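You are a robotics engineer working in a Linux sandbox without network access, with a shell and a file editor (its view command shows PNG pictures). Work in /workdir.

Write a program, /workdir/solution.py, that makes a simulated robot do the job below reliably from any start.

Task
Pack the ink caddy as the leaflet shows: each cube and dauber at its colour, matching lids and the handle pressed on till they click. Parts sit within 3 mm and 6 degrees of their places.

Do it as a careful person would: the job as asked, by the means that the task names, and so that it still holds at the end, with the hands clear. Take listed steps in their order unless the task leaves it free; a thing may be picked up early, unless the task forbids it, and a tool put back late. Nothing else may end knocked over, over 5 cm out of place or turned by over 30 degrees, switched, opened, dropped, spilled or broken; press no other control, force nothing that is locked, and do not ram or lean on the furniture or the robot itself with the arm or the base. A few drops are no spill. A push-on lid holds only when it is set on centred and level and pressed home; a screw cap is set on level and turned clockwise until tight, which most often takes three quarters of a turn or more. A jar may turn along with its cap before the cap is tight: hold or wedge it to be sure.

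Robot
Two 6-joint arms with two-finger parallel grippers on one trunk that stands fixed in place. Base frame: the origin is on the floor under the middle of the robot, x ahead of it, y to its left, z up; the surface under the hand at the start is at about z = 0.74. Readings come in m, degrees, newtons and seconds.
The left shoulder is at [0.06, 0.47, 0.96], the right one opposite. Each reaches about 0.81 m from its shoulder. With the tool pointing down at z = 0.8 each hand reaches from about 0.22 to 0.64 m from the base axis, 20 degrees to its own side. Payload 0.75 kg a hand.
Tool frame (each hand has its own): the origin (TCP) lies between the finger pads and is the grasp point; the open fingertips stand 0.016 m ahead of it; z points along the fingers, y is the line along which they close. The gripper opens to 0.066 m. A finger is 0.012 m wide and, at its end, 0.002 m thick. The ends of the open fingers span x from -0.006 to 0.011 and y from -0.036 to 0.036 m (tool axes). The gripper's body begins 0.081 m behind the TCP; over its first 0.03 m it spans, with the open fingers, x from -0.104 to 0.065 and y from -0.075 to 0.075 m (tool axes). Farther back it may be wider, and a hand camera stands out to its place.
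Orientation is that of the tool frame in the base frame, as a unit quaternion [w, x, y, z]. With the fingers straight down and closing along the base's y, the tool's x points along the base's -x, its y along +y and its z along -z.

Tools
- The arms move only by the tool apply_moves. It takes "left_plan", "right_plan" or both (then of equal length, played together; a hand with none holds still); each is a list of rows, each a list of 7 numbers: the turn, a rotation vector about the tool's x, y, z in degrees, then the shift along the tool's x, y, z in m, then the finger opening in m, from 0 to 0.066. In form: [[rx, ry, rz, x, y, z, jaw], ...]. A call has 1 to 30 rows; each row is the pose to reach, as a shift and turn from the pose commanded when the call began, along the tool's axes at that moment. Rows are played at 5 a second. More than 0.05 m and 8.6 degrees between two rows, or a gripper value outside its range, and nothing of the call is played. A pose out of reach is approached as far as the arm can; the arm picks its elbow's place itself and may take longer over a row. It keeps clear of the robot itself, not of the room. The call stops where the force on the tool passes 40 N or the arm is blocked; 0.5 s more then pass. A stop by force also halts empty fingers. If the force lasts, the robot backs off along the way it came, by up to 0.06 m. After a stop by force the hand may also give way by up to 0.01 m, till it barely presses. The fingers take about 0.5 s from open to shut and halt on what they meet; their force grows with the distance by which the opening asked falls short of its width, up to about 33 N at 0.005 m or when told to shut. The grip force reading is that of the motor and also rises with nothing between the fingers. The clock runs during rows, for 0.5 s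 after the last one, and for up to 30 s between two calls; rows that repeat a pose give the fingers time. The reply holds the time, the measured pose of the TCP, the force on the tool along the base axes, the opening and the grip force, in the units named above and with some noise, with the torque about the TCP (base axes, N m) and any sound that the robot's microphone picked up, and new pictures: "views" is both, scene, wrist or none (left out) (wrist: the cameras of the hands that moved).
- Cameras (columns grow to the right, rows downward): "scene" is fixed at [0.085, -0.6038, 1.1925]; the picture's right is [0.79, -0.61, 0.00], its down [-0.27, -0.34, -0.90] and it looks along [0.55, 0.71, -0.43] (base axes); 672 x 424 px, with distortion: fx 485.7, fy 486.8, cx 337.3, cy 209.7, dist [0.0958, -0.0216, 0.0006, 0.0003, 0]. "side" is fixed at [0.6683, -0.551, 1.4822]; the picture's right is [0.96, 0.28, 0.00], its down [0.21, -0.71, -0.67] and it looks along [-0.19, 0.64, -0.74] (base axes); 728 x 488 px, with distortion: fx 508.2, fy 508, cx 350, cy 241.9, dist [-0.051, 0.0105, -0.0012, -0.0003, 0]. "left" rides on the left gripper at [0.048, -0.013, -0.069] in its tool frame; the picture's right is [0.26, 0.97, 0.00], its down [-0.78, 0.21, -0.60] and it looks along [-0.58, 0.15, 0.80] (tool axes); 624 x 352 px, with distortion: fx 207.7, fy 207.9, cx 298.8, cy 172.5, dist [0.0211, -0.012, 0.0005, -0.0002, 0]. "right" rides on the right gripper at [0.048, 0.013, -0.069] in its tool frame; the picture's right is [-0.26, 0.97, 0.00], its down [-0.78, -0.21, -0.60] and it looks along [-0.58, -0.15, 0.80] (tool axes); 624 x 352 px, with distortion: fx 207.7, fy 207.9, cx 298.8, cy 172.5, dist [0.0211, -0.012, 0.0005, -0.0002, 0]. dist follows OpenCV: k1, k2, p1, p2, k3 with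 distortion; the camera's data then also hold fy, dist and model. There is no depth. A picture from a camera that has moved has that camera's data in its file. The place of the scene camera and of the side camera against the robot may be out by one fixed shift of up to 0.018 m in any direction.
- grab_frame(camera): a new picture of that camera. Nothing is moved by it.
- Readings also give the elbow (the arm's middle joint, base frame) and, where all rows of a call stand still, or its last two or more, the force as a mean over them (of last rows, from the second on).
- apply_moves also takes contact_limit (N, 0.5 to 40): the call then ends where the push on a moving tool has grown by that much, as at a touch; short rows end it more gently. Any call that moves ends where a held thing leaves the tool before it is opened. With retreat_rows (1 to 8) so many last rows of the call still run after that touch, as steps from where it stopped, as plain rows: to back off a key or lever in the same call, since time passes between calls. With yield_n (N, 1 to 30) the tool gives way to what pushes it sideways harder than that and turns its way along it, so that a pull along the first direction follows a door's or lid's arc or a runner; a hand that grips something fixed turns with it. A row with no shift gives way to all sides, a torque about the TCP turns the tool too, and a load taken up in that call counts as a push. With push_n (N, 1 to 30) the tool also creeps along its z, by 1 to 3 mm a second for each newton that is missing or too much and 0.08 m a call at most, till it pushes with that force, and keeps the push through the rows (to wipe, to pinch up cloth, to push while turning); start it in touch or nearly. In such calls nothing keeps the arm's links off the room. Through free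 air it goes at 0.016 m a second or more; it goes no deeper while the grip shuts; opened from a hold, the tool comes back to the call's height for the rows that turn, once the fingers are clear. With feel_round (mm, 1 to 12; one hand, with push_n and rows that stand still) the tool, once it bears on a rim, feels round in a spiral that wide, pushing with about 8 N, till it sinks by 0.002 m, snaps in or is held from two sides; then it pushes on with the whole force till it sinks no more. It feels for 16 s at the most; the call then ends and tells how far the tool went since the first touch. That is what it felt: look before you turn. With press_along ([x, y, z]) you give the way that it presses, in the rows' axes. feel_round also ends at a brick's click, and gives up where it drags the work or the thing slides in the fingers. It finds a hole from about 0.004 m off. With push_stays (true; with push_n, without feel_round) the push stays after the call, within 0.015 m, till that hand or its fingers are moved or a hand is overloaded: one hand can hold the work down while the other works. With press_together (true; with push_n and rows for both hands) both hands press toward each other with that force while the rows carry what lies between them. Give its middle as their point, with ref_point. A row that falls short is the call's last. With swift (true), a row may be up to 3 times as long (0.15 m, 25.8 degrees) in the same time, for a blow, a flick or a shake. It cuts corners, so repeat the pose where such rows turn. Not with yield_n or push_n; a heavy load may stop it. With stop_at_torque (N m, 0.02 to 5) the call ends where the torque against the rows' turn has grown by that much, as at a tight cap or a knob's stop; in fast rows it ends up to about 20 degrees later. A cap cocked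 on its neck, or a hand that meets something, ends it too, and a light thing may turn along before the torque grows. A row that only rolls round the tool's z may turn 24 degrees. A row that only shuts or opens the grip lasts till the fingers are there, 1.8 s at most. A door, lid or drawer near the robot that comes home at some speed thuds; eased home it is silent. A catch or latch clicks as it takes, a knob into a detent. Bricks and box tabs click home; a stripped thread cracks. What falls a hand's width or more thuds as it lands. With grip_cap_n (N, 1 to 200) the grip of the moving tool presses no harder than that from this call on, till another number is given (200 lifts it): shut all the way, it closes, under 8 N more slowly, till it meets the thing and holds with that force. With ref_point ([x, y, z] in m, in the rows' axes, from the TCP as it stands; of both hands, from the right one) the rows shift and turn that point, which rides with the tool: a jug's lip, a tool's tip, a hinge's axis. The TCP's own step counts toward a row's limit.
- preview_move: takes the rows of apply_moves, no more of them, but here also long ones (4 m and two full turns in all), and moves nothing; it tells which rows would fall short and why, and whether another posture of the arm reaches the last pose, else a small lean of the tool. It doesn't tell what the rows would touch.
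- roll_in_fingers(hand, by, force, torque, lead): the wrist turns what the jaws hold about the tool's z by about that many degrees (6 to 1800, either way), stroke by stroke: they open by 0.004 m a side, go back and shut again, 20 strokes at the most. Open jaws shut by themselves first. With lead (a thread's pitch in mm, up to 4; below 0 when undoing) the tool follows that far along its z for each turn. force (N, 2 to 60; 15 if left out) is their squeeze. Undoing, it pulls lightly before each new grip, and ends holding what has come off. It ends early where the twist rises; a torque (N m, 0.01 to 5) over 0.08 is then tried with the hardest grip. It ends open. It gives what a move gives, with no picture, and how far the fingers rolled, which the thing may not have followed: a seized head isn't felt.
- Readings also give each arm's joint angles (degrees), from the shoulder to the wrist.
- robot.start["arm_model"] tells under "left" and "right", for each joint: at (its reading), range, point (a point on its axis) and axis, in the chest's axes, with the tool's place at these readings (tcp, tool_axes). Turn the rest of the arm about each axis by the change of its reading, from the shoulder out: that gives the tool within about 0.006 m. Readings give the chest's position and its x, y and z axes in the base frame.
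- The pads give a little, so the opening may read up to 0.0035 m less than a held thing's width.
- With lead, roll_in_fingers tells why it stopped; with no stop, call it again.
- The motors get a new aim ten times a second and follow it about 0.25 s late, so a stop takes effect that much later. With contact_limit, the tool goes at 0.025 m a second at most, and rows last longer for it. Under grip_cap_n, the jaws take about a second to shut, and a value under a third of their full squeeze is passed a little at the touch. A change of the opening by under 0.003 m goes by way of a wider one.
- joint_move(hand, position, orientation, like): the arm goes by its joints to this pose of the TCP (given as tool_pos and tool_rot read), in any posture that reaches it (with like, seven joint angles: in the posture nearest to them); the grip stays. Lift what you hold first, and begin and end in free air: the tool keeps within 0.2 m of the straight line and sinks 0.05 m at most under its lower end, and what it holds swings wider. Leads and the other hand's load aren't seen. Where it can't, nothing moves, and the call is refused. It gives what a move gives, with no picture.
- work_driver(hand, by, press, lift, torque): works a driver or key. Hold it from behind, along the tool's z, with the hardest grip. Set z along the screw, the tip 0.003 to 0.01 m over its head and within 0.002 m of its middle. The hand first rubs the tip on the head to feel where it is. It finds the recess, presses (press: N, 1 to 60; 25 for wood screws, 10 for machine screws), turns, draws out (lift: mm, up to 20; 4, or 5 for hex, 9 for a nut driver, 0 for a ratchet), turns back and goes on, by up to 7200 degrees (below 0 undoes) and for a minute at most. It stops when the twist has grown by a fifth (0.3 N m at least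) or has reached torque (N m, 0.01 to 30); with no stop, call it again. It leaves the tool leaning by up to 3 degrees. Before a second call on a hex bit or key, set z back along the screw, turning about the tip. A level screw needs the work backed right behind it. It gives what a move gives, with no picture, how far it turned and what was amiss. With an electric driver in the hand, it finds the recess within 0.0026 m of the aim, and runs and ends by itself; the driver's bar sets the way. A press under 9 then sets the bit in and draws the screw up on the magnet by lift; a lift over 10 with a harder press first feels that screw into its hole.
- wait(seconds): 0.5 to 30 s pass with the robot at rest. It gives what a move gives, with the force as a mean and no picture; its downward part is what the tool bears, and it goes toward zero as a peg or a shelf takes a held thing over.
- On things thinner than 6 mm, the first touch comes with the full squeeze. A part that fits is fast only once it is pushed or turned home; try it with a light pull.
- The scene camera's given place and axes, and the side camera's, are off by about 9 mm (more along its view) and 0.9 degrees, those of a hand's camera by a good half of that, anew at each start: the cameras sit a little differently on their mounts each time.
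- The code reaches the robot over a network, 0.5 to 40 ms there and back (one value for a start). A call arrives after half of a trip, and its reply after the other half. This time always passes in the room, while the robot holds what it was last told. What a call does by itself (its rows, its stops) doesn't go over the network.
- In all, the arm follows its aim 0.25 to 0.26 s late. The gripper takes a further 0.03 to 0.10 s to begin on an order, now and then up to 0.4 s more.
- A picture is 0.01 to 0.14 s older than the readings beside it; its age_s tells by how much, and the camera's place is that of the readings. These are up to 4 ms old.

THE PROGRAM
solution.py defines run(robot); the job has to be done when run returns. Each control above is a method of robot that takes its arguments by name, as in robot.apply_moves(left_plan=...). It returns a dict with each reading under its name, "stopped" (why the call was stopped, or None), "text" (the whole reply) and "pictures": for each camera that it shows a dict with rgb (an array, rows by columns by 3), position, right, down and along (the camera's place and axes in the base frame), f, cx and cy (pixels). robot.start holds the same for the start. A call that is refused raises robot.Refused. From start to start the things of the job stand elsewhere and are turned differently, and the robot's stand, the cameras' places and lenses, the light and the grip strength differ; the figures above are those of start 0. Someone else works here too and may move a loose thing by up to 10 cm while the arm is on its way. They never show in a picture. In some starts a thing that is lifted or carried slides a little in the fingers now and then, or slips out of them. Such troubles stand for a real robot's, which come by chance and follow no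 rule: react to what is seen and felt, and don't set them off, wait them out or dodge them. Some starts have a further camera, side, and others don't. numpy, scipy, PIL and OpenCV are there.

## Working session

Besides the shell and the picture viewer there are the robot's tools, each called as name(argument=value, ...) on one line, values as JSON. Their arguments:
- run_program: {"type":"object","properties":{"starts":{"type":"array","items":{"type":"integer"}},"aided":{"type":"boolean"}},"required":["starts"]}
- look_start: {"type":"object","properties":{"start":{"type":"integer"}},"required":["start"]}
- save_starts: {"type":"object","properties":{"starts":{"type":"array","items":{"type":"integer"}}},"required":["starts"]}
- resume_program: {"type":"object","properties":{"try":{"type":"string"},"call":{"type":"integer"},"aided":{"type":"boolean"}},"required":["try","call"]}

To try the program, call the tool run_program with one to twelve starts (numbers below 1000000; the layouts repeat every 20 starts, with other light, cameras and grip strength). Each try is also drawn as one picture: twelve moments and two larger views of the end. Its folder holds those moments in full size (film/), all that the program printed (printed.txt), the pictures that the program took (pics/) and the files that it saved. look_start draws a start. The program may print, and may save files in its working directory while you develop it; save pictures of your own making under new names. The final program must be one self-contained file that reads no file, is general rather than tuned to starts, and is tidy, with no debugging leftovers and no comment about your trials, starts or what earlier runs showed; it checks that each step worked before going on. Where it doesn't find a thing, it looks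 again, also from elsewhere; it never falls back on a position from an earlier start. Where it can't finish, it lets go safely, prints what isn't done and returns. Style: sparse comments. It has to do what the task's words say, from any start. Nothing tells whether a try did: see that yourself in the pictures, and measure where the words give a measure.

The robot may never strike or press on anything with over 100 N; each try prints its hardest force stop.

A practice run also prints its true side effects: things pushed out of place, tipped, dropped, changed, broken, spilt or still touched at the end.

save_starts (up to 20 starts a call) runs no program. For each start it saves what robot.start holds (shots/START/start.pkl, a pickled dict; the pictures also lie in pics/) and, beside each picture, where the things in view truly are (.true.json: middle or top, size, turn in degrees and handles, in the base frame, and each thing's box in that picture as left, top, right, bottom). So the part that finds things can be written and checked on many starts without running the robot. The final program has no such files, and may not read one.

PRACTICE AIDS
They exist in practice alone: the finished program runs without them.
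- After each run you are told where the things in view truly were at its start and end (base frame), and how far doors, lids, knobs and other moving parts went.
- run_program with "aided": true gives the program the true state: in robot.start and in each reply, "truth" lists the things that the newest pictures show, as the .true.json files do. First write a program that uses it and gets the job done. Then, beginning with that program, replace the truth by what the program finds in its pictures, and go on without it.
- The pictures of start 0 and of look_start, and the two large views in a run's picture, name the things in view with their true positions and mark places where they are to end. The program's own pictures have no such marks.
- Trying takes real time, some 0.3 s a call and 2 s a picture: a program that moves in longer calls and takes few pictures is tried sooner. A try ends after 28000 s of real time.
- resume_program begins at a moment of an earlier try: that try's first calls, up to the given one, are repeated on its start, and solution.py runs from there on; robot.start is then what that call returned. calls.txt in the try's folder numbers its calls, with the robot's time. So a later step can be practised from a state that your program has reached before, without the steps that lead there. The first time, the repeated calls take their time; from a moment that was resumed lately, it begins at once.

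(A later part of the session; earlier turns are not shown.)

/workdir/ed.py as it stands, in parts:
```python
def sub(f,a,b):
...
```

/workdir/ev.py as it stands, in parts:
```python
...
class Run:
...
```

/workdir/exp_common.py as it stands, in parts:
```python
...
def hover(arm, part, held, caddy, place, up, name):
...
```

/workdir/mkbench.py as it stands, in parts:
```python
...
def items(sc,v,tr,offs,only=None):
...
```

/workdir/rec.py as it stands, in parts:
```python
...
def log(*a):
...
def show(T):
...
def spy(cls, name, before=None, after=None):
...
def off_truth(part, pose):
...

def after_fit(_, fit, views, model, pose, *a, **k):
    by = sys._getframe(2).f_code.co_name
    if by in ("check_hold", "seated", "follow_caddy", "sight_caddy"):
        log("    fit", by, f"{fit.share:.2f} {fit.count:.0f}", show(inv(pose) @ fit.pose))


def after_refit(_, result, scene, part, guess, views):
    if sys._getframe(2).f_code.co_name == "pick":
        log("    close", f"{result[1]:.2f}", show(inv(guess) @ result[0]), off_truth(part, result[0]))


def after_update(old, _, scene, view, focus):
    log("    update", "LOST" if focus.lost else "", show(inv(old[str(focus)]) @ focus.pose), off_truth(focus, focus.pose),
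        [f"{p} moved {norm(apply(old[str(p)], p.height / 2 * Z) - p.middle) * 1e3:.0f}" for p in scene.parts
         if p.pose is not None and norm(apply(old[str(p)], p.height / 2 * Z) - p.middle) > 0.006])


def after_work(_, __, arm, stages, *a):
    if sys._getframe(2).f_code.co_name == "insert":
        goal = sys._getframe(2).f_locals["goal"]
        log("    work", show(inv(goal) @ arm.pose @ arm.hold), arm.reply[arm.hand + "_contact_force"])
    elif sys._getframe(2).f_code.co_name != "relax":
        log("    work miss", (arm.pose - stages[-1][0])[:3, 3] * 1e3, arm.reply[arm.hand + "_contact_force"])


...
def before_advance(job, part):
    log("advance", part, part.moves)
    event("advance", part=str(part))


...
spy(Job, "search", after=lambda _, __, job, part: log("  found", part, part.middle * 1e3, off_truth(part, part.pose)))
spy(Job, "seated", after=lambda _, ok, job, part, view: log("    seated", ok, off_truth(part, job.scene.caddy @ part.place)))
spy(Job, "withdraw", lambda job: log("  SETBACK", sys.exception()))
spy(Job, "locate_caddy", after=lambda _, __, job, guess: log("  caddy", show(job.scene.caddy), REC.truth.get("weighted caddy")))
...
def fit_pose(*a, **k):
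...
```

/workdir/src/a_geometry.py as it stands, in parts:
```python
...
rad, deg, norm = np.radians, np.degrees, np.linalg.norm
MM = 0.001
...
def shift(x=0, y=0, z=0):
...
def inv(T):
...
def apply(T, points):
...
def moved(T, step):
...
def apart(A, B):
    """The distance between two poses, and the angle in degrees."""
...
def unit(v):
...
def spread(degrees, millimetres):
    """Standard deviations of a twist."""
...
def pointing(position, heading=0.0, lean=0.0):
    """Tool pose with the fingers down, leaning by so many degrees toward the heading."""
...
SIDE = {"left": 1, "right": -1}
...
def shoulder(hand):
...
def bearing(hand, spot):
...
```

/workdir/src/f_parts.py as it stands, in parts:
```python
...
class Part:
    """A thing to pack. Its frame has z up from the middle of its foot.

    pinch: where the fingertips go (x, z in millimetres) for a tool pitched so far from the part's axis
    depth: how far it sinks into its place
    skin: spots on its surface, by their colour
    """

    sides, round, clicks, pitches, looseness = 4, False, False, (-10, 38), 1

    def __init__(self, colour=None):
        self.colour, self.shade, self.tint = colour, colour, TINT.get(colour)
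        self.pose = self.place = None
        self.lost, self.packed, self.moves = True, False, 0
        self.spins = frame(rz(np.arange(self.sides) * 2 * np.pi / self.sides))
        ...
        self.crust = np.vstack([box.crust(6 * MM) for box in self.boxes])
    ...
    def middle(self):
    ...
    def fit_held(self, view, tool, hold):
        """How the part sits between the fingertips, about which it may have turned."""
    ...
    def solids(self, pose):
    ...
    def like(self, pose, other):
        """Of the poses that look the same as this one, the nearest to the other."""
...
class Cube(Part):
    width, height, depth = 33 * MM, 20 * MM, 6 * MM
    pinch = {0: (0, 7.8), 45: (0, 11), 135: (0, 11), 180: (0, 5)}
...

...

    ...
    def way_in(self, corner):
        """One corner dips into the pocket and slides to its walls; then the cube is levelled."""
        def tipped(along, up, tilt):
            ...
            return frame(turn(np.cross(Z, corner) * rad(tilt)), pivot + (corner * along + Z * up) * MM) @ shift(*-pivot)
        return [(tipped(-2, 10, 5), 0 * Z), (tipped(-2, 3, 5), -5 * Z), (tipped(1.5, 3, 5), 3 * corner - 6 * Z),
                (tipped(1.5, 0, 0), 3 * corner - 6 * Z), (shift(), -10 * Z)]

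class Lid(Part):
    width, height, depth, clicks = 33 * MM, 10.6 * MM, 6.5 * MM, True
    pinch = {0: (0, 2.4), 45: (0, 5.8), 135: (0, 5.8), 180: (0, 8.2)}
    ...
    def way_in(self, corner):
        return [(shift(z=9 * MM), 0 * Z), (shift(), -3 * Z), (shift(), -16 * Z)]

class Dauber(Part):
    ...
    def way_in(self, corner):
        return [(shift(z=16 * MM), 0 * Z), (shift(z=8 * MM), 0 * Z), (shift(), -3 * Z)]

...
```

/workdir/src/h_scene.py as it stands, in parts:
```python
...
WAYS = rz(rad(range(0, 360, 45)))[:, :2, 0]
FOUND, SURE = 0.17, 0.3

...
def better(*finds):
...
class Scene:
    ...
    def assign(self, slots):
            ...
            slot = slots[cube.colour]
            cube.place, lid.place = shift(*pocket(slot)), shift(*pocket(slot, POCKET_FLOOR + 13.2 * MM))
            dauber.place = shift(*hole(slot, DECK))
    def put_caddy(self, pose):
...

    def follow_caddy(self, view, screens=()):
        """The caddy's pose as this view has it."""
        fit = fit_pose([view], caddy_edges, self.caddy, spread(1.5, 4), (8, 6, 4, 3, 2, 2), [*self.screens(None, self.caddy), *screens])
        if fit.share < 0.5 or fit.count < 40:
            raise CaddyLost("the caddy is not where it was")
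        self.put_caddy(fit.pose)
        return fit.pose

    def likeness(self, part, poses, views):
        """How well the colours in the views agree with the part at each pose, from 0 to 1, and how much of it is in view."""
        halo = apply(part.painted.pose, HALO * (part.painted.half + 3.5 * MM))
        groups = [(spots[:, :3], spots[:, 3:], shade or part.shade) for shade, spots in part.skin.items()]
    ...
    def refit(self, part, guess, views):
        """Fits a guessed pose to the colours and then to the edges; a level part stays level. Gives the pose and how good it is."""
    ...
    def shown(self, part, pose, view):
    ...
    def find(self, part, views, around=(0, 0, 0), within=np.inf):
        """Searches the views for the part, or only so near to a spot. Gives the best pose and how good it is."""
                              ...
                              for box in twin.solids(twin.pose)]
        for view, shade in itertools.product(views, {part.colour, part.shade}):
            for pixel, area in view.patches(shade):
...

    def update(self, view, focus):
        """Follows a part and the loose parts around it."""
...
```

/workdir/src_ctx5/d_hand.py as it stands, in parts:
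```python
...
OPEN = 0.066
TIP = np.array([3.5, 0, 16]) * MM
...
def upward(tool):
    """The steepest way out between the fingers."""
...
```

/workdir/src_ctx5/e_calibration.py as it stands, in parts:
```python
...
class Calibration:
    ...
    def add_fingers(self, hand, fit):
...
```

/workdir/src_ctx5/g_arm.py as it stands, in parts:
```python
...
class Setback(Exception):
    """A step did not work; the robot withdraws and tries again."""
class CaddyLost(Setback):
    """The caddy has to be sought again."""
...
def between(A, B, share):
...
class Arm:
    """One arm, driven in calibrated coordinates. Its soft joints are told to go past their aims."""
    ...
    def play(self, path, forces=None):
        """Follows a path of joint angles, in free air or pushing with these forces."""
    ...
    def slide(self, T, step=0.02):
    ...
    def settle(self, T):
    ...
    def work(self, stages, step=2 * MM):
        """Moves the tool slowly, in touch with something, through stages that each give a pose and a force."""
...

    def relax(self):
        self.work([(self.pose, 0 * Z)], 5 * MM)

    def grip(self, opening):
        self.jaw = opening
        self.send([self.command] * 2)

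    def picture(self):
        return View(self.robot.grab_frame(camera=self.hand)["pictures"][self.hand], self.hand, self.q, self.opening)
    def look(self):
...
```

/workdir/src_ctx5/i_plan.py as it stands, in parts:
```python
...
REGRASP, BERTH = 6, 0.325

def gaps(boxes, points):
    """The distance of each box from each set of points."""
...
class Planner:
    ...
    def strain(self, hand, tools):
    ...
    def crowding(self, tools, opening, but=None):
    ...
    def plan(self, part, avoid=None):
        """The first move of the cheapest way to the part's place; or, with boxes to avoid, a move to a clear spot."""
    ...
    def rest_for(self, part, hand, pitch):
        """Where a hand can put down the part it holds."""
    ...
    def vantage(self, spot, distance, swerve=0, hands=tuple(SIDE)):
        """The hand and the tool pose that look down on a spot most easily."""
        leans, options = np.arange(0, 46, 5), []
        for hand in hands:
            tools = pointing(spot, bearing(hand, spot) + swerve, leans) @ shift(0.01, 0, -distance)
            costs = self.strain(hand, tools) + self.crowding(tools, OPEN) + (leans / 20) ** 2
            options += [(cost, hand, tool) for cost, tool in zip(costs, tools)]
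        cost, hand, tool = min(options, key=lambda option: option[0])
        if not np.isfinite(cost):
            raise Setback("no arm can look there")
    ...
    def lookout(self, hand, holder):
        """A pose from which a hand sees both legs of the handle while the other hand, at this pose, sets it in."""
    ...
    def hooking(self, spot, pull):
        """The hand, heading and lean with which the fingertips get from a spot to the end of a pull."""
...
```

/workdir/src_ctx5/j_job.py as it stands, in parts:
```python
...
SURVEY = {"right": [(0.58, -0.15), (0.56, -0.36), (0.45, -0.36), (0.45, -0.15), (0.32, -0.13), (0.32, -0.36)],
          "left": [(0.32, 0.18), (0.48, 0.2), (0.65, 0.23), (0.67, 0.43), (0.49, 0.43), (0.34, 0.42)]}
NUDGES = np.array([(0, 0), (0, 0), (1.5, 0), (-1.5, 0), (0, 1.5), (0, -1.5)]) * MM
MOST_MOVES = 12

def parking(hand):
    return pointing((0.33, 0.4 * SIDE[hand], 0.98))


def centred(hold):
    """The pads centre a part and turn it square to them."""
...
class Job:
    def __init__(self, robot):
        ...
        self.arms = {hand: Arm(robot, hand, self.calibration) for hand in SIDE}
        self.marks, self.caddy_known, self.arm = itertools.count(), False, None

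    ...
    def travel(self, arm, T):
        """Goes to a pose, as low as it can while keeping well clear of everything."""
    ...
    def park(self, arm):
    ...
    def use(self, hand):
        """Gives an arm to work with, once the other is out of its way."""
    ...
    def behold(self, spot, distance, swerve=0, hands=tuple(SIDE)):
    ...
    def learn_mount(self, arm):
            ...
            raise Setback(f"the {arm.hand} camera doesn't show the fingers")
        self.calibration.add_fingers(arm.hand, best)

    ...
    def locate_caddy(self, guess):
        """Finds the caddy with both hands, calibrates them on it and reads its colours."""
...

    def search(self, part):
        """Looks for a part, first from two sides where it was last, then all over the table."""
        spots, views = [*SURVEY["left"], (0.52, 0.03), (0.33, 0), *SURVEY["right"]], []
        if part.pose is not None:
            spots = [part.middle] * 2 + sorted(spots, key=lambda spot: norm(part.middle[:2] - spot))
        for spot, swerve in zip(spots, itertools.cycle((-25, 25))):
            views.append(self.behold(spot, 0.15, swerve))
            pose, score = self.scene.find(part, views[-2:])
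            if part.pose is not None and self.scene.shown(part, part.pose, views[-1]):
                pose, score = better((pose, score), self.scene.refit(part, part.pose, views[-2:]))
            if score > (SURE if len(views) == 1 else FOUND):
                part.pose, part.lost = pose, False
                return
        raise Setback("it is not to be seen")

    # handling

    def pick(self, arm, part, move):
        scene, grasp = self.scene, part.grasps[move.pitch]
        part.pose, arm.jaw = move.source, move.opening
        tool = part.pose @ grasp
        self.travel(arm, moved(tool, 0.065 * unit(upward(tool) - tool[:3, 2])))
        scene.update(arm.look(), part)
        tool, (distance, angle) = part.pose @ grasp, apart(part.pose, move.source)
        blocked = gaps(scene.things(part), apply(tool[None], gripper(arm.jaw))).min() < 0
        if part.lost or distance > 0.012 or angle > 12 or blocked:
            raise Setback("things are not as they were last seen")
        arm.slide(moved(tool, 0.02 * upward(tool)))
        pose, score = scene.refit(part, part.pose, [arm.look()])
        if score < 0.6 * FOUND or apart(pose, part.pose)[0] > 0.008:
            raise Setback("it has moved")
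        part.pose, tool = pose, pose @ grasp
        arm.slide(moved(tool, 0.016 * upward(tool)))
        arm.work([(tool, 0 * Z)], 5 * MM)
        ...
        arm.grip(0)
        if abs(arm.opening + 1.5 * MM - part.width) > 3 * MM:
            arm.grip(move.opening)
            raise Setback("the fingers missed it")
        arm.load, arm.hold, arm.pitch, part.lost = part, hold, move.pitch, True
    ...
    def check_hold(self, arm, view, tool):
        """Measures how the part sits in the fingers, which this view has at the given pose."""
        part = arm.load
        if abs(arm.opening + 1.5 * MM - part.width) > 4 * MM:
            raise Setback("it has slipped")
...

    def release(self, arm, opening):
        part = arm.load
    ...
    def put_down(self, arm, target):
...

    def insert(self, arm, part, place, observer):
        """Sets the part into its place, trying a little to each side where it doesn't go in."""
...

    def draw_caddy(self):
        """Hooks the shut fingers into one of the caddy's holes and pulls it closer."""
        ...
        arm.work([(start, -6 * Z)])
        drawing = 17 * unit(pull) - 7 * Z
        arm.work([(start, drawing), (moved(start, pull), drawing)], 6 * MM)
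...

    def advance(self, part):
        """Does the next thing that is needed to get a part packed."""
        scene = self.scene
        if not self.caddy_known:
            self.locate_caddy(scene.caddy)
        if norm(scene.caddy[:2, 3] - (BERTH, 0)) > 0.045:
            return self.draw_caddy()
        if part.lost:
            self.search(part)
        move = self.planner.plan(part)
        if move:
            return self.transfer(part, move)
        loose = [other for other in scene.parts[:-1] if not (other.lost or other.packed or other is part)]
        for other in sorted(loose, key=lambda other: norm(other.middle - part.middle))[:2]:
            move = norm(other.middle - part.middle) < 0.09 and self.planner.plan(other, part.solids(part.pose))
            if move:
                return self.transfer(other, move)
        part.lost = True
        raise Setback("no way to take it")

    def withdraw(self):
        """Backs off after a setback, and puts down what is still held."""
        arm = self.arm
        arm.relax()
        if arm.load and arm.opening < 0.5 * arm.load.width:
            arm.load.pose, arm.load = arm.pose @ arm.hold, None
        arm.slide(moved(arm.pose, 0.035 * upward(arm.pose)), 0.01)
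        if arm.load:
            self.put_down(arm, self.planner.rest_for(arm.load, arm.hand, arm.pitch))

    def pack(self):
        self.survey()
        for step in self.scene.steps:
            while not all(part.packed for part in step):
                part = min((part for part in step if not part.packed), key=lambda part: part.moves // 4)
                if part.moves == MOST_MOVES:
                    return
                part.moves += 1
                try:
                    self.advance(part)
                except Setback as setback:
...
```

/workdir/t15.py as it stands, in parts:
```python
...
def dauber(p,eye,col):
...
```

View /workdir/v/a.png

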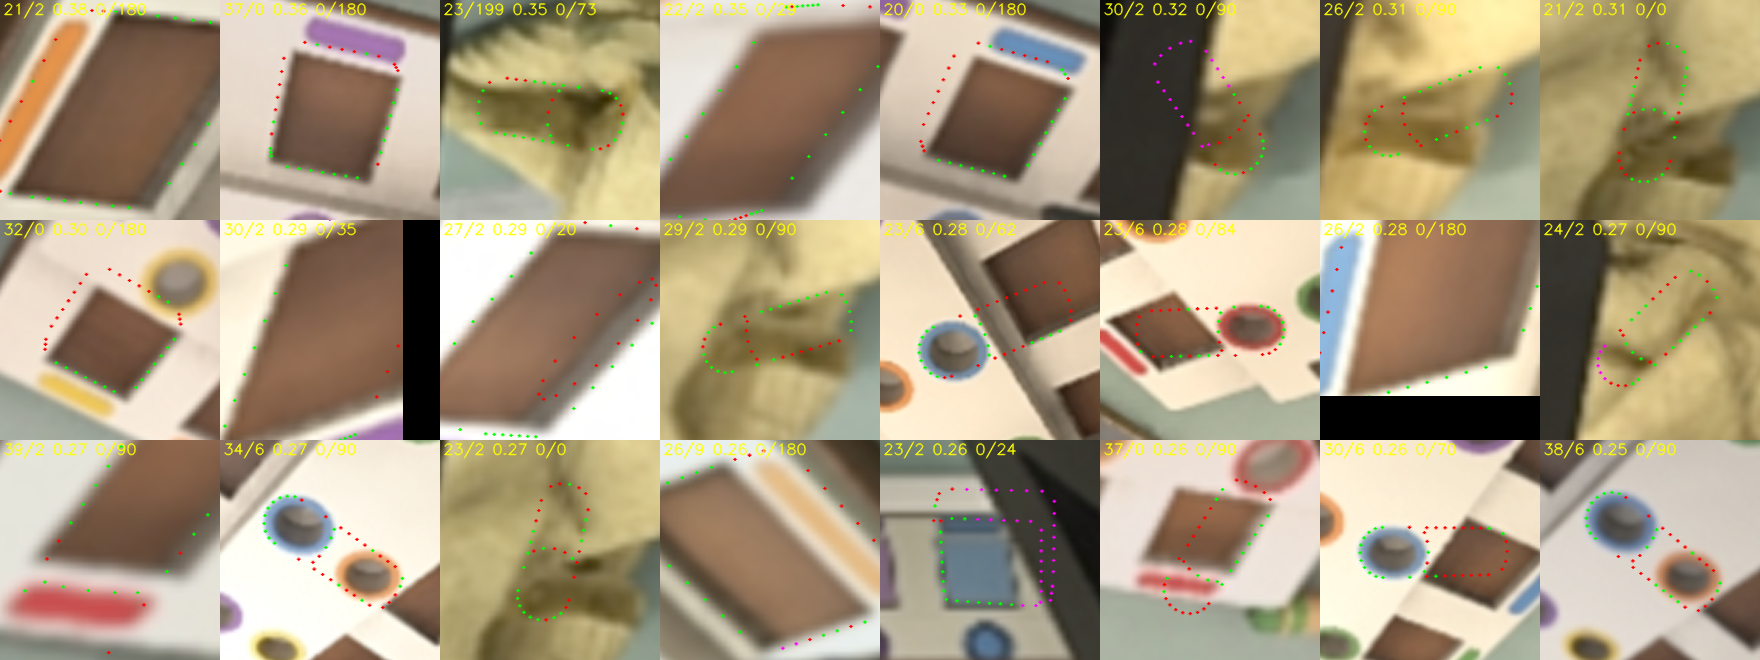

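```bash
cd /workdir; python - <<'EOF'
from ed import *
# --- arm
between('src/g_arm.py','    def relax(self):','    def grip','''    def relax(self):
        """Takes the push off without pulling back."""
        self.aim, self.sense = self.q, np.zeros(6)
        self.play([self.q] * 2, [0 * Z] * 2)

''')
sub('src/g_arm.py','''    def picture(self):''','''    def holds(self, part):
        return -3.6 * MM < self.opening - part.width < 0

    def picture(self):''')
# --- parts
sub('src/f_parts.py','''        return [(tipped(-2, 10, 5), 0 * Z), (tipped(-2, 3, 5), -5 * Z), (tipped(1.5, 3, 5), 3 * corner - 6 * Z),
                (tipped(1.5, 0, 0), 3 * corner - 6 * Z), (shift(), -10 * Z)]''','''        return [(tipped(-2, 10, 5), 0 * Z), (tipped(-2, 3, 5), -5 * Z), (tipped(1.5, 3, 5), 0.5 * corner - 5 * Z),
                (tipped(1, 0, 0), 0.5 * corner - 6 * Z), (shift(), -8 * Z)]''')
sub('src/f_parts.py','(shift(z=8 * MM), 0 * Z), (shift(), -3 * Z)]','(shift(z=7 * MM), 0 * Z), (shift(), -3 * Z)]')
sub('src/f_parts.py','''    skin: spots''','''    aside: how far beside its place it hovers, to show against the deck
    skin: spots''')
sub('src/f_parts.py','sides, round, clicks, pitches, looseness = 4, False, False, (-10, 38), 1','sides, round, clicks, pitches, aside, looseness = 4, False, False, (-10, 38), 0, 1')
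sub('src/f_parts.py','width, height, depth = 33 * MM, 20 * MM, 6 * MM','width, height, depth, aside = 33 * MM, 20 * MM, 6 * MM, 12 * MM')
sub('src/f_parts.py','width, height, depth, clicks = 33 * MM, 10.6 * MM, 6.5 * MM, True','width, height, depth, aside, clicks = 33.3 * MM, 10.6 * MM, 5.3 * MM, 12 * MM, True')
sub('src/f_parts.py','''[(shift(z=9 * MM), 0 * Z), (shift(), -3 * Z), (shift(), -16 * Z)]''','''[(shift(z=8 * MM), 0 * Z), (shift(z=-MM), -3 * Z), (shift(z=-MM), -15 * Z)]''')
# --- scene
sub('src/h_scene.py','FOUND, SURE = 0.17, 0.3','FOUND, SURE = 0.3, 0.45')
sub('src/h_scene.py','POCKET_FLOOR + 13.2 * MM','POCKET_FLOOR + 14.4 * MM')
between('src/h_scene.py','    def follow_caddy(','    def likeness','''    def follow_caddy(self, view, screens=()):
        """The caddy's pose as this view has it."""
        screens = [*self.screens(None, self.caddy), *screens]
        for step in [(0, 0), *(5 * MM * WAYS), *(11 * MM * WAYS)]:
            fit = fit_pose([view], caddy_edges, self.caddy @ shift(*step), spread(1.5, 4), (8, 6, 4, 3, 2, 2), screens)
            if fit.share > 0.62 and fit.count > 22:
                self.put_caddy(fit.pose)
                return fit.pose
        raise CaddyLost("the caddy is not where it was")

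''')
between('src/h_scene.py','    def update(',None,'''    def trace(self, part, guess, views, within):
        """The part's pose, at or within a distance of a guess, and how good it is."""
        pose, score = self.refit(part, guess, views)
        if score < 0.8:
            other, rival = self.find(part, views, guess[:3, 3], within)
            if rival > 1.1 * score:
                return part.like(other, guess), rival
        return pose, score

    def update(self, view, focus):
        """Follows a part and the loose parts around it."""
        spot = focus.middle
        pose, score = self.trace(focus, focus.pose, [view], 0.14)
        focus.pose, focus.lost = (pose, False) if score > FOUND else (focus.pose, True)
        for part in self.parts:
            if not (part is focus or part.packed or part.lost) and norm(part.middle - spot) < 0.18:
                near = norm(part.middle - spot) < 0.09 and self.shown(part, part.pose, view)
                pose, score = self.trace(part, part.pose, [view], 0.05) if near else self.find(part, [view], spot, 0.08)
                if score > SURE:
                    part.pose = pose

    def seated(self, part, view, caddy):
        """Whether the view, which has the caddy at this pose, shows the part in its place."""
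        goal = caddy @ part.place
        fit = part.fit([view], goal, goal, spread(4, 2.5), self.screens(part, goal))
        distance, angle = apart(goal, part.like(fit.pose, goal))
        return fit.share > 0.4 and self.likeness(part, fit.pose[None], [view])[0][0] > 0.2 and distance < 2.5 * MM and angle < 5


''')
sub('src/h_scene.py','''        for view, shade in itertools.product(views, {part.colour, part.shade}):''','''        for view, shade in itertools.product(views, {part.colour or part.shade, part.shade}):''')
# --- planner
between('src/i_plan.py','        leans, options = np.arange(0, 46, 5), []','        cost, hand, tool','''        leans, options = np.arange(0, 46, 5), []
        for hand, short in itertools.product(hands, (0, 0.04, 0.08, 0.14)):
            aim = spot + short * unit((parking(hand)[:3, 3] - spot) * [1, 1, 0])
            tools = pointing(aim, bearing(hand, aim) + swerve, leans) @ shift(0.01, 0, -distance)
            costs = self.strain(hand, tools) + self.crowding(tools, OPEN) + (leans / 20) ** 2 + 150 * short
            options += [(cost, hand, tool) for cost, tool in zip(costs, tools)]
''')
sub('src/i_plan.py','''def gaps(''','''def parking(hand):
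    return pointing((0.33, 0.4 * SIDE[hand], 0.98))


def gaps(''')
between('src/j_job.py','def parking(','def centred','')
# --- job
between('src/j_job.py','    def search(','    # handling','''    def search(self, part):
        """Looks for a part, first where it was last, then all over the table; what looks like it is checked from another side."""
        scene, spots, best = self.scene, [*SURVEY["left"], (0.52, 0.03), (0.33, 0), *SURVEY["right"]], (None, FOUND)
        if part.pose is not None:
            spots = [part.middle] + sorted(spots, key=lambda spot: norm(part.middle[:2] - spot))
        for spot in spots:
            view = self.behold(spot, 0.16, 20 * np.sign(spot[1]))
            pose, score = scene.find(part, [view]) if part.pose is None else scene.trace(part, part.pose, [view], np.inf)
            if score > FOUND:
                second = self.behold(pose[:3, 3], 0.12, -20 * np.sign(spot[1]), [view.hand])
                best = better(best, scene.trace(part, pose, [view, second], 0.05))
            if best[1] > SURE:
                break
        if best[0] is None:
            raise Setback("it is not to be seen")
        part.pose, part.lost = best[0], False

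    def inspect(self):
        """Looks the packed parts over; those that no view shows in place have to be sought."""
        scene = self.scene
        unseen = [part for part in scene.parts if part.packed]
        for hand, swerve in itertools.product(sorted(SIDE, key=lambda hand: self.arms[hand] is not self.arm), (25, -25)):
            if unseen:
                view = self.behold(scene.caddy[:3, 3], 0.17, swerve * SIDE[hand], [hand])
                caddy = scene.follow_caddy(view)
                unseen = [part for part in unseen if not scene.seated(part, view, caddy)]
        for part in unseen:
            part.packed, part.lost = False, True

''')
between('src/j_job.py','        if score < 0.6 * FOUND','        arm.slide(moved(tool, 0.016','''        if score < 0.7 * FOUND or norm(apply(pose, part.height / 2 * Z) - part.middle) > 0.008:
            raise Setback("it has moved")
        part.pose, tool = pose, pose @ grasp
''')
sub('src/j_job.py','''        if abs(arm.opening + 1.5 * MM - part.width) > 3 * MM:
            arm.grip(move.opening)
            raise Setback("the fingers missed it")''','''        if not arm.holds(part):
            arm.grip(move.opening)
            part.lost = True
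            raise Setback("the fingers don't hold it squarely")''')
between('src/j_job.py','        part = arm.load\n        if abs(arm.opening','    def release','''        if arm.opening < arm.load.width - 5 * MM:
            raise Setback("it has slipped")
        fit = arm.load.fit_held(view, tool, arm.hold)
        if fit.share > 0.5:
            arm.hold = fit.pose

''')
between('src/j_job.py','    def insert(','    def draw_caddy','''    def hover(self, arm, place, observer):
        """Brings the load over its place, and measures both. Gives the caddy's pose."""
        scene, part, caddy = self.scene, arm.load, self.scene.caddy
        planned = caddy @ place @ part.grasps[arm.pitch]
        for move in (self.travel, Arm.slide, Arm.slide, Arm.slide):
            tool = moved(caddy @ place, (part.depth + 0.016) * Z) @ inv(arm.hold) @ shift(part.aside)
            distance, angle = apart(arm.pose, tool)
            if move is Arm.slide and distance < 6 * MM and angle < 4:
                break
            if apart(tool, planned)[1] > 25:
                raise Setback("it has turned in the fingers")
            move(arm, tool)
            view, load = arm.look(), part.solids(arm.pose @ arm.hold)
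            if observer:
                other = observer.look()
                seen = scene.follow_caddy(other, load)
            caddy = scene.follow_caddy(view, load)
            self.check_hold(arm, *((other, seen @ inv(caddy) @ arm.pose) if observer else (view, arm.pose)))
        return caddy

    def insert(self, arm, place, observer):
        """Sets the load into its place, trying a little to each side where it doesn't go in."""
        part = arm.load
        for nudge in NUDGES:
            caddy = self.hover(arm, place, observer)
            goal, arm.clicks = caddy @ place @ shift(*nudge), 0
            corner = np.sign(apply(inv(goal), shoulder(arm.hand))) * [1, 1, 0]
            above, entry, *home = [(goal @ pose @ inv(arm.hold), goal[:3, :3] @ force) for pose, force in part.way_in(corner)]

            def offset():
                return apply(inv(goal), (arm.pose @ arm.hold)[:3, 3])
            arm.settle(above[0])
            arm.work([entry])
            if offset()[2] < max(part.depth - 2 * MM, 9 * MM):
                arm.work(home)
                if arm.clicks > 0 if part.clicks else offset()[2] < 2.5 * MM:
                    return self.scene.put_caddy(moved(caddy, goal[:3, :3] @ offset()))
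            arm.relax()
            arm.slide(moved(arm.pose, (part.depth + 0.01) * Z), 0.008)
        raise Setback("it doesn't go in")

    def press(self, part):
        """Presses a part that sits in its place home with the shut fingertips."""
        top = part.place @ shift(z=part.height)
        hand, heading, lean = self.planner.hooking(apply(self.scene.caddy, top[:3, 3]), 0 * Z)
        arm = self.use(hand)
        arm.jaw = 0

        def touching(caddy, height):
            return pointing(apply(caddy @ top, height * Z), heading, lean) @ shift(*-TIP)
        self.travel(arm, touching(self.scene.caddy, 0.025))
        caddy = self.scene.follow_caddy(arm.look())
        arm.settle(touching(caddy, 5 * MM))
        arm.work([(touching(caddy, -MM), -3 * Z), (touching(caddy, -MM), -20 * Z)])
        arm.relax()
        arm.slide(moved(arm.pose, 0.04 * Z), 0.01)

    def transfer(self, part, move):
        scene, arm, observer = self.scene, self.use(move.hand), None
        place = inv(scene.caddy) @ move.target
        self.pick(arm, part, move)
        if not move.packs:
            return self.put_down(arm, move.target)
        if part is scene.handle:
            observer = next(other for other in self.arms.values() if other is not arm)
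            observer.jaw = OPEN
            self.travel(observer, self.planner.lookout(observer.hand, move.target @ inv(arm.hold)))
        self.insert(arm, place, observer)
        self.release(arm, part.width + 9 * MM)
        part.lost, view = True, (observer or arm).look()
        if not scene.seated(part, view, scene.follow_caddy(view)) or part.clicks and arm.clicks < 1:
            raise Setback("it isn't firmly in its place")
        scene.note_packed(part)

    def confirm(self, part):
        """Whether a part that lies about in its place is properly there; one that clicks is pressed home first."""
        scene = self.scene
        if part.clicks:
            self.press(part)
        for swerve in (20, -20):
            view = self.behold(part.middle, 0.1 + part.height, swerve)
            if scene.seated(part, view, scene.follow_caddy(view)):
                scene.note_packed(part)
                break
        return part.packed

''')
sub('src/h_scene.py','''    def follow_caddy(''','''    def note_packed(self, part):
        part.pose, part.lost, part.packed = self.caddy @ part.place, False, True

    def follow_caddy(''')
sub('src/j_job.py','drawing = 17 * unit(pull) - 7 * Z','drawing = 6 * unit(pull) - 7 * Z')
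between('src/j_job.py','    def advance(',None,'''    def advance(self, part):
        """Does the next thing that is needed to get a part packed."""
        scene = self.scene
        if norm(scene.caddy[:2, 3] - (BERTH, 0)) > 0.045 and not all(dauber.packed for dauber in scene.daubers):
            return self.draw_caddy()
        if part.lost:
            self.search(part)
        goal = scene.caddy @ part.place
        distance, angle = apart(goal, part.like(part.pose, goal))
        if distance < 7 * MM and angle < 8 and self.confirm(part):
            return None
        move = self.planner.plan(part)
        if move:
            return self.transfer(part, move)
        loose = [other for other in scene.parts[:-1] if not (other.lost or other.packed or other is part)]
        for other in sorted(loose, key=lambda other: norm(other.middle - part.middle))[:2]:
            move = norm(other.middle - part.middle) < 0.09 and self.planner.plan(other, part.solids(part.pose))
            if move:
                return self.transfer(other, move)
        part.lost = True
        raise Setback("no way to take it")

    def withdraw(self):
        """Backs off after a setback, and puts down what is still held."""
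        arm = self.arm
        arm.relax()
        if arm.load and arm.opening < 0.5 * arm.load.width:
            arm.load.pose, arm.load = arm.pose @ arm.hold, None
        arm.slide(moved(arm.pose, 0.035 * upward(arm.pose)), 0.01)
        if arm.load:
            self.put_down(arm, self.planner.rest_for(arm.load, arm.hand, arm.pitch))
        self.troubled = False

    def attempt(self, action, *arguments):
        """Whether the action came through; what an earlier setback has left undone is put right first."""
        try:
            if self.troubled:
                self.withdraw()
            if self.scene.caddy is not None and not self.caddy_known:
                self.locate_caddy(self.scene.caddy)
            action(*arguments)
            return True
        except Setback as setback:
            print(", ".join([*map(str, arguments), str(setback)]))
            self.troubled, self.caddy_known = True, self.caddy_known and not isinstance(setback, CaddyLost)
            return False

    def pack(self):
        if not any(self.attempt(self.survey) for _ in range(3)):
            return
        due = []
        for step in self.scene.steps:
            due.append(step)
            for _ in range(2):
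                while waiting := next(filter(None, ([part for part in parts if not part.packed] for parts in due)), None):
                    part = min(waiting, key=lambda part: part.moves // 4)
                    if part.moves == MOST_MOVES:
                        return
                    part.moves += 1
                    self.attempt(self.advance, part)
                if self.attempt(self.inspect) and all(part.packed for parts in due for part in parts):
                    break

    def finish(self):
        """Empties the hands and takes them out of the way."""
        self.caddy_known = True
        any(self.attempt(lambda: self.park(self.arm) or self.use(self.arm.hand)) for _ in range(3))


def run(robot):
    job = Job(robot)
    job.pack()
    job.finish()
    left = [str(part) for part in job.scene.parts if not part.packed]
    print("Not packed: " + ", ".join(left) if left else "The caddy is packed.")
''')
sub('src/j_job.py','self.marks, self.caddy_known, self.arm = itertools.count(), False, None','self.marks, self.arm, self.caddy_known, self.troubled = itertools.count(), self.arms["left"], False, False')
sub('src/j_job.py','''        self.calibration.add_fingers(arm.hand, best)''','''        self.calibration.add_fingers(arm.hand, best)''')
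# --- recorder
between('rec.py','def after_fit(','def after_refit','''def after_fit(_, fit, views, model, pose, *a, **k):
    by = sys._getframe(2).f_code.co_name
    if by in ("sight_caddy",) or by == "follow_caddy" and (fit.share < 0.75 or fit.count < 35 or apart(pose, fit.pose)[0] > 0.003):
        log("    fit", by, f"{fit.share:.2f} {fit.count:.0f}", show(inv(pose) @ fit.pose))


def after_part_fit(_, fit, part, views, pose, *a):
    if sys._getframe(2).f_code.co_name == "seated" and (sys._getframe(4).f_code.co_name != "inspect" or fit.share < .4 or apart(pose, fit.pose)[0] > .002):
        log("    seatfit", part, f"{fit.share:.2f}", show(inv(pose) @ fit.pose))


def after_held(_, fit, part, view, tool, hold):
    log("    held", f"{fit.share:.2f}", show(inv(shift(*TIP)) @ fit.pose @ inv(hold) @ shift(*TIP)))


''')
sub('rec.py','''spy(Job, "seated", after=lambda _, ok, job, part, view: log("    seated", ok, off_truth(part, job.scene.caddy @ part.place)))
spy(Job, "withdraw", lambda job: log("  SETBACK", sys.exception()))''','''spy(Scene, "note_packed", after=lambda _, __, scene, part: log("    packed", part, off_truth(part, part.pose)))
spy(Scene, "seated")
spy(Part, "fit", after=after_part_fit)
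spy(Part, "fit_held", after=after_held)
spy(Job, "press", lambda job, part: log("  press", part))
spy(Job, "inspect", lambda job: log("inspect"), lambda _, __, job: log("  doubts", [str(p) for p in job.scene.parts if p.lost]))
plain_print = print


def print(*a, **k):
    plain_print(*a, **k)
    if "file" not in k:
        log("  SETBACK", *a)

''')
sub('rec.py','''    elif sys._getframe(2).f_code.co_name != "relax":''','''    else:''')
sub('rec.py','''    log("advance", part, part.moves)
''','''    log("advance", part, part.moves, "caddy", job.scene.caddy[:2, 3] * 1e3)
''')
EOF
./mk.sh
python - <<'EOF'
import json,glob
for s in range(20):
    seen={}
    for f in glob.glob(f'/workdir/shots/{s}/pics/*.true.json'):
        j=json.load(open(f))
        for th in (j if isinstance(j,list) else j.get('things',[])): seen[th['name']]=th
    print(s,[f"{n.replace('ink ','')} {t['tilt']}" for n,t in seen.items() if t.get('tilt')], [t['yaw'] for n,t in seen.items() if 'caddy' in n])
EOF
```

```text
0 ['red cube 15', 'green dauber 76', 'purple cube 16', 'purple dauber 90', 'orange lid 21', 'yellow lid 18'] [-90.0]
1 ['red dauber 90', 'yellow cube 26', 'purple cube 21'] [175.0]
2 ['orange dauber 90', 'yellow cube 26', 'purple cube 18', 'orange lid 19'] [-86.0]
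3 ['blue dauber 90', 'orange lid 21'] [171.0]
4 ['blue dauber 90', 'purple cube 14'] [164.0]
5 ['purple cube 21', 'purple dauber 90'] [-89.0]
6 ['purple cube 19'] [16.0]
7 ['red dauber 90', 'green dauber 90', 'orange lid 15'] [85.0]
8 ['red cube 21', 'yellow cube 22', 'green cube 18', 'green dauber 90'] [5.0]
9 ['red lid 20'] [-88.0]
10 ['purple cube 25', 'purple dauber 90', 'orange lid 14'] [114.0]
11 ['red dauber 90', 'orange dauber 90', 'purple cube 23', 'yellow lid 21'] [16.0]
12 ['red cube 18', 'red lid 23'] [-106.0]
13 ['green cube 20', 'green dauber 90', 'purple cube 23', 'red lid 15'] [-93.0]
14 ['blue dauber 90', 'purple cube 16'] [-81.0]
15 [] [-95.0]
16 [] [-92.0]
17 ['green dauber 90', 'yellow lid 17'] [-90.0]
18 [] [-85.0]
19 ['orange dauber 66', 'green dauber 90'] [-95.0]
```

```bash
cd /workdir; ls; wc -l src/*.py; cat cfg.py 2>/dev/null
```

```text
C7.pkl
__pycache__
bench
bench.py
c7.pkl
caddyfit.pkl
cal0.pkl
cal7.pkl
dev
dv.py
ed.py
ev.py
exp1.py
exp10.py
exp11.py
exp2.py
exp3.py
exp4.py
exp5.py
exp6.py
exp7.py
exp8.py
exp9.py
exp_common.py
fitcaddy.py
handle.pkl
held2.pkl
lg.py
m7.pkl
mk.sh
mkbench.py
mont.py
pics
rec.py
runs
shots
show_truth.py
solution.py
src
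src_ctx4
src_ctx5
start0
state1.pkl
state2.pkl
sv.py
t1.py
t10.py
t11.py
t12.py
t13.py
t14.py
t15.py
t16.py
t17.py
t18.py
t19.py
t2.py
t20.py
t21.py
t22.py
t23.py
t24.py
t25.py
t26.py
t27.py
t28.py
t29.py
t3.py
t30.py
t4.py
t5.py
t6.py
t7.py
t8.py
t9.py
u1.py
u10.py
u11.py
u12.py
u13.py
u14.py
u15.py
u16.py
u17.py
u18.py
u19.py
u2.py
u3.py
u4.py
u5.py
u6.py
u7.py
u8.py
u9.py
v
w1.py
w2.py
w3.py
w4.py
w5.py
x1.py
x2.py
x3.py
  211 src/a_geometry.py
  186 src/b_vision.py
  141 src/c_caddy.py
   75 src/d_hand.py
   54 src/e_calibration.py
  259 src/f_parts.py
  156 src/g_arm.py
  221 src/h_scene.py
  157 src/i_plan.py
  397 src/j_job.py
 1857 total
```

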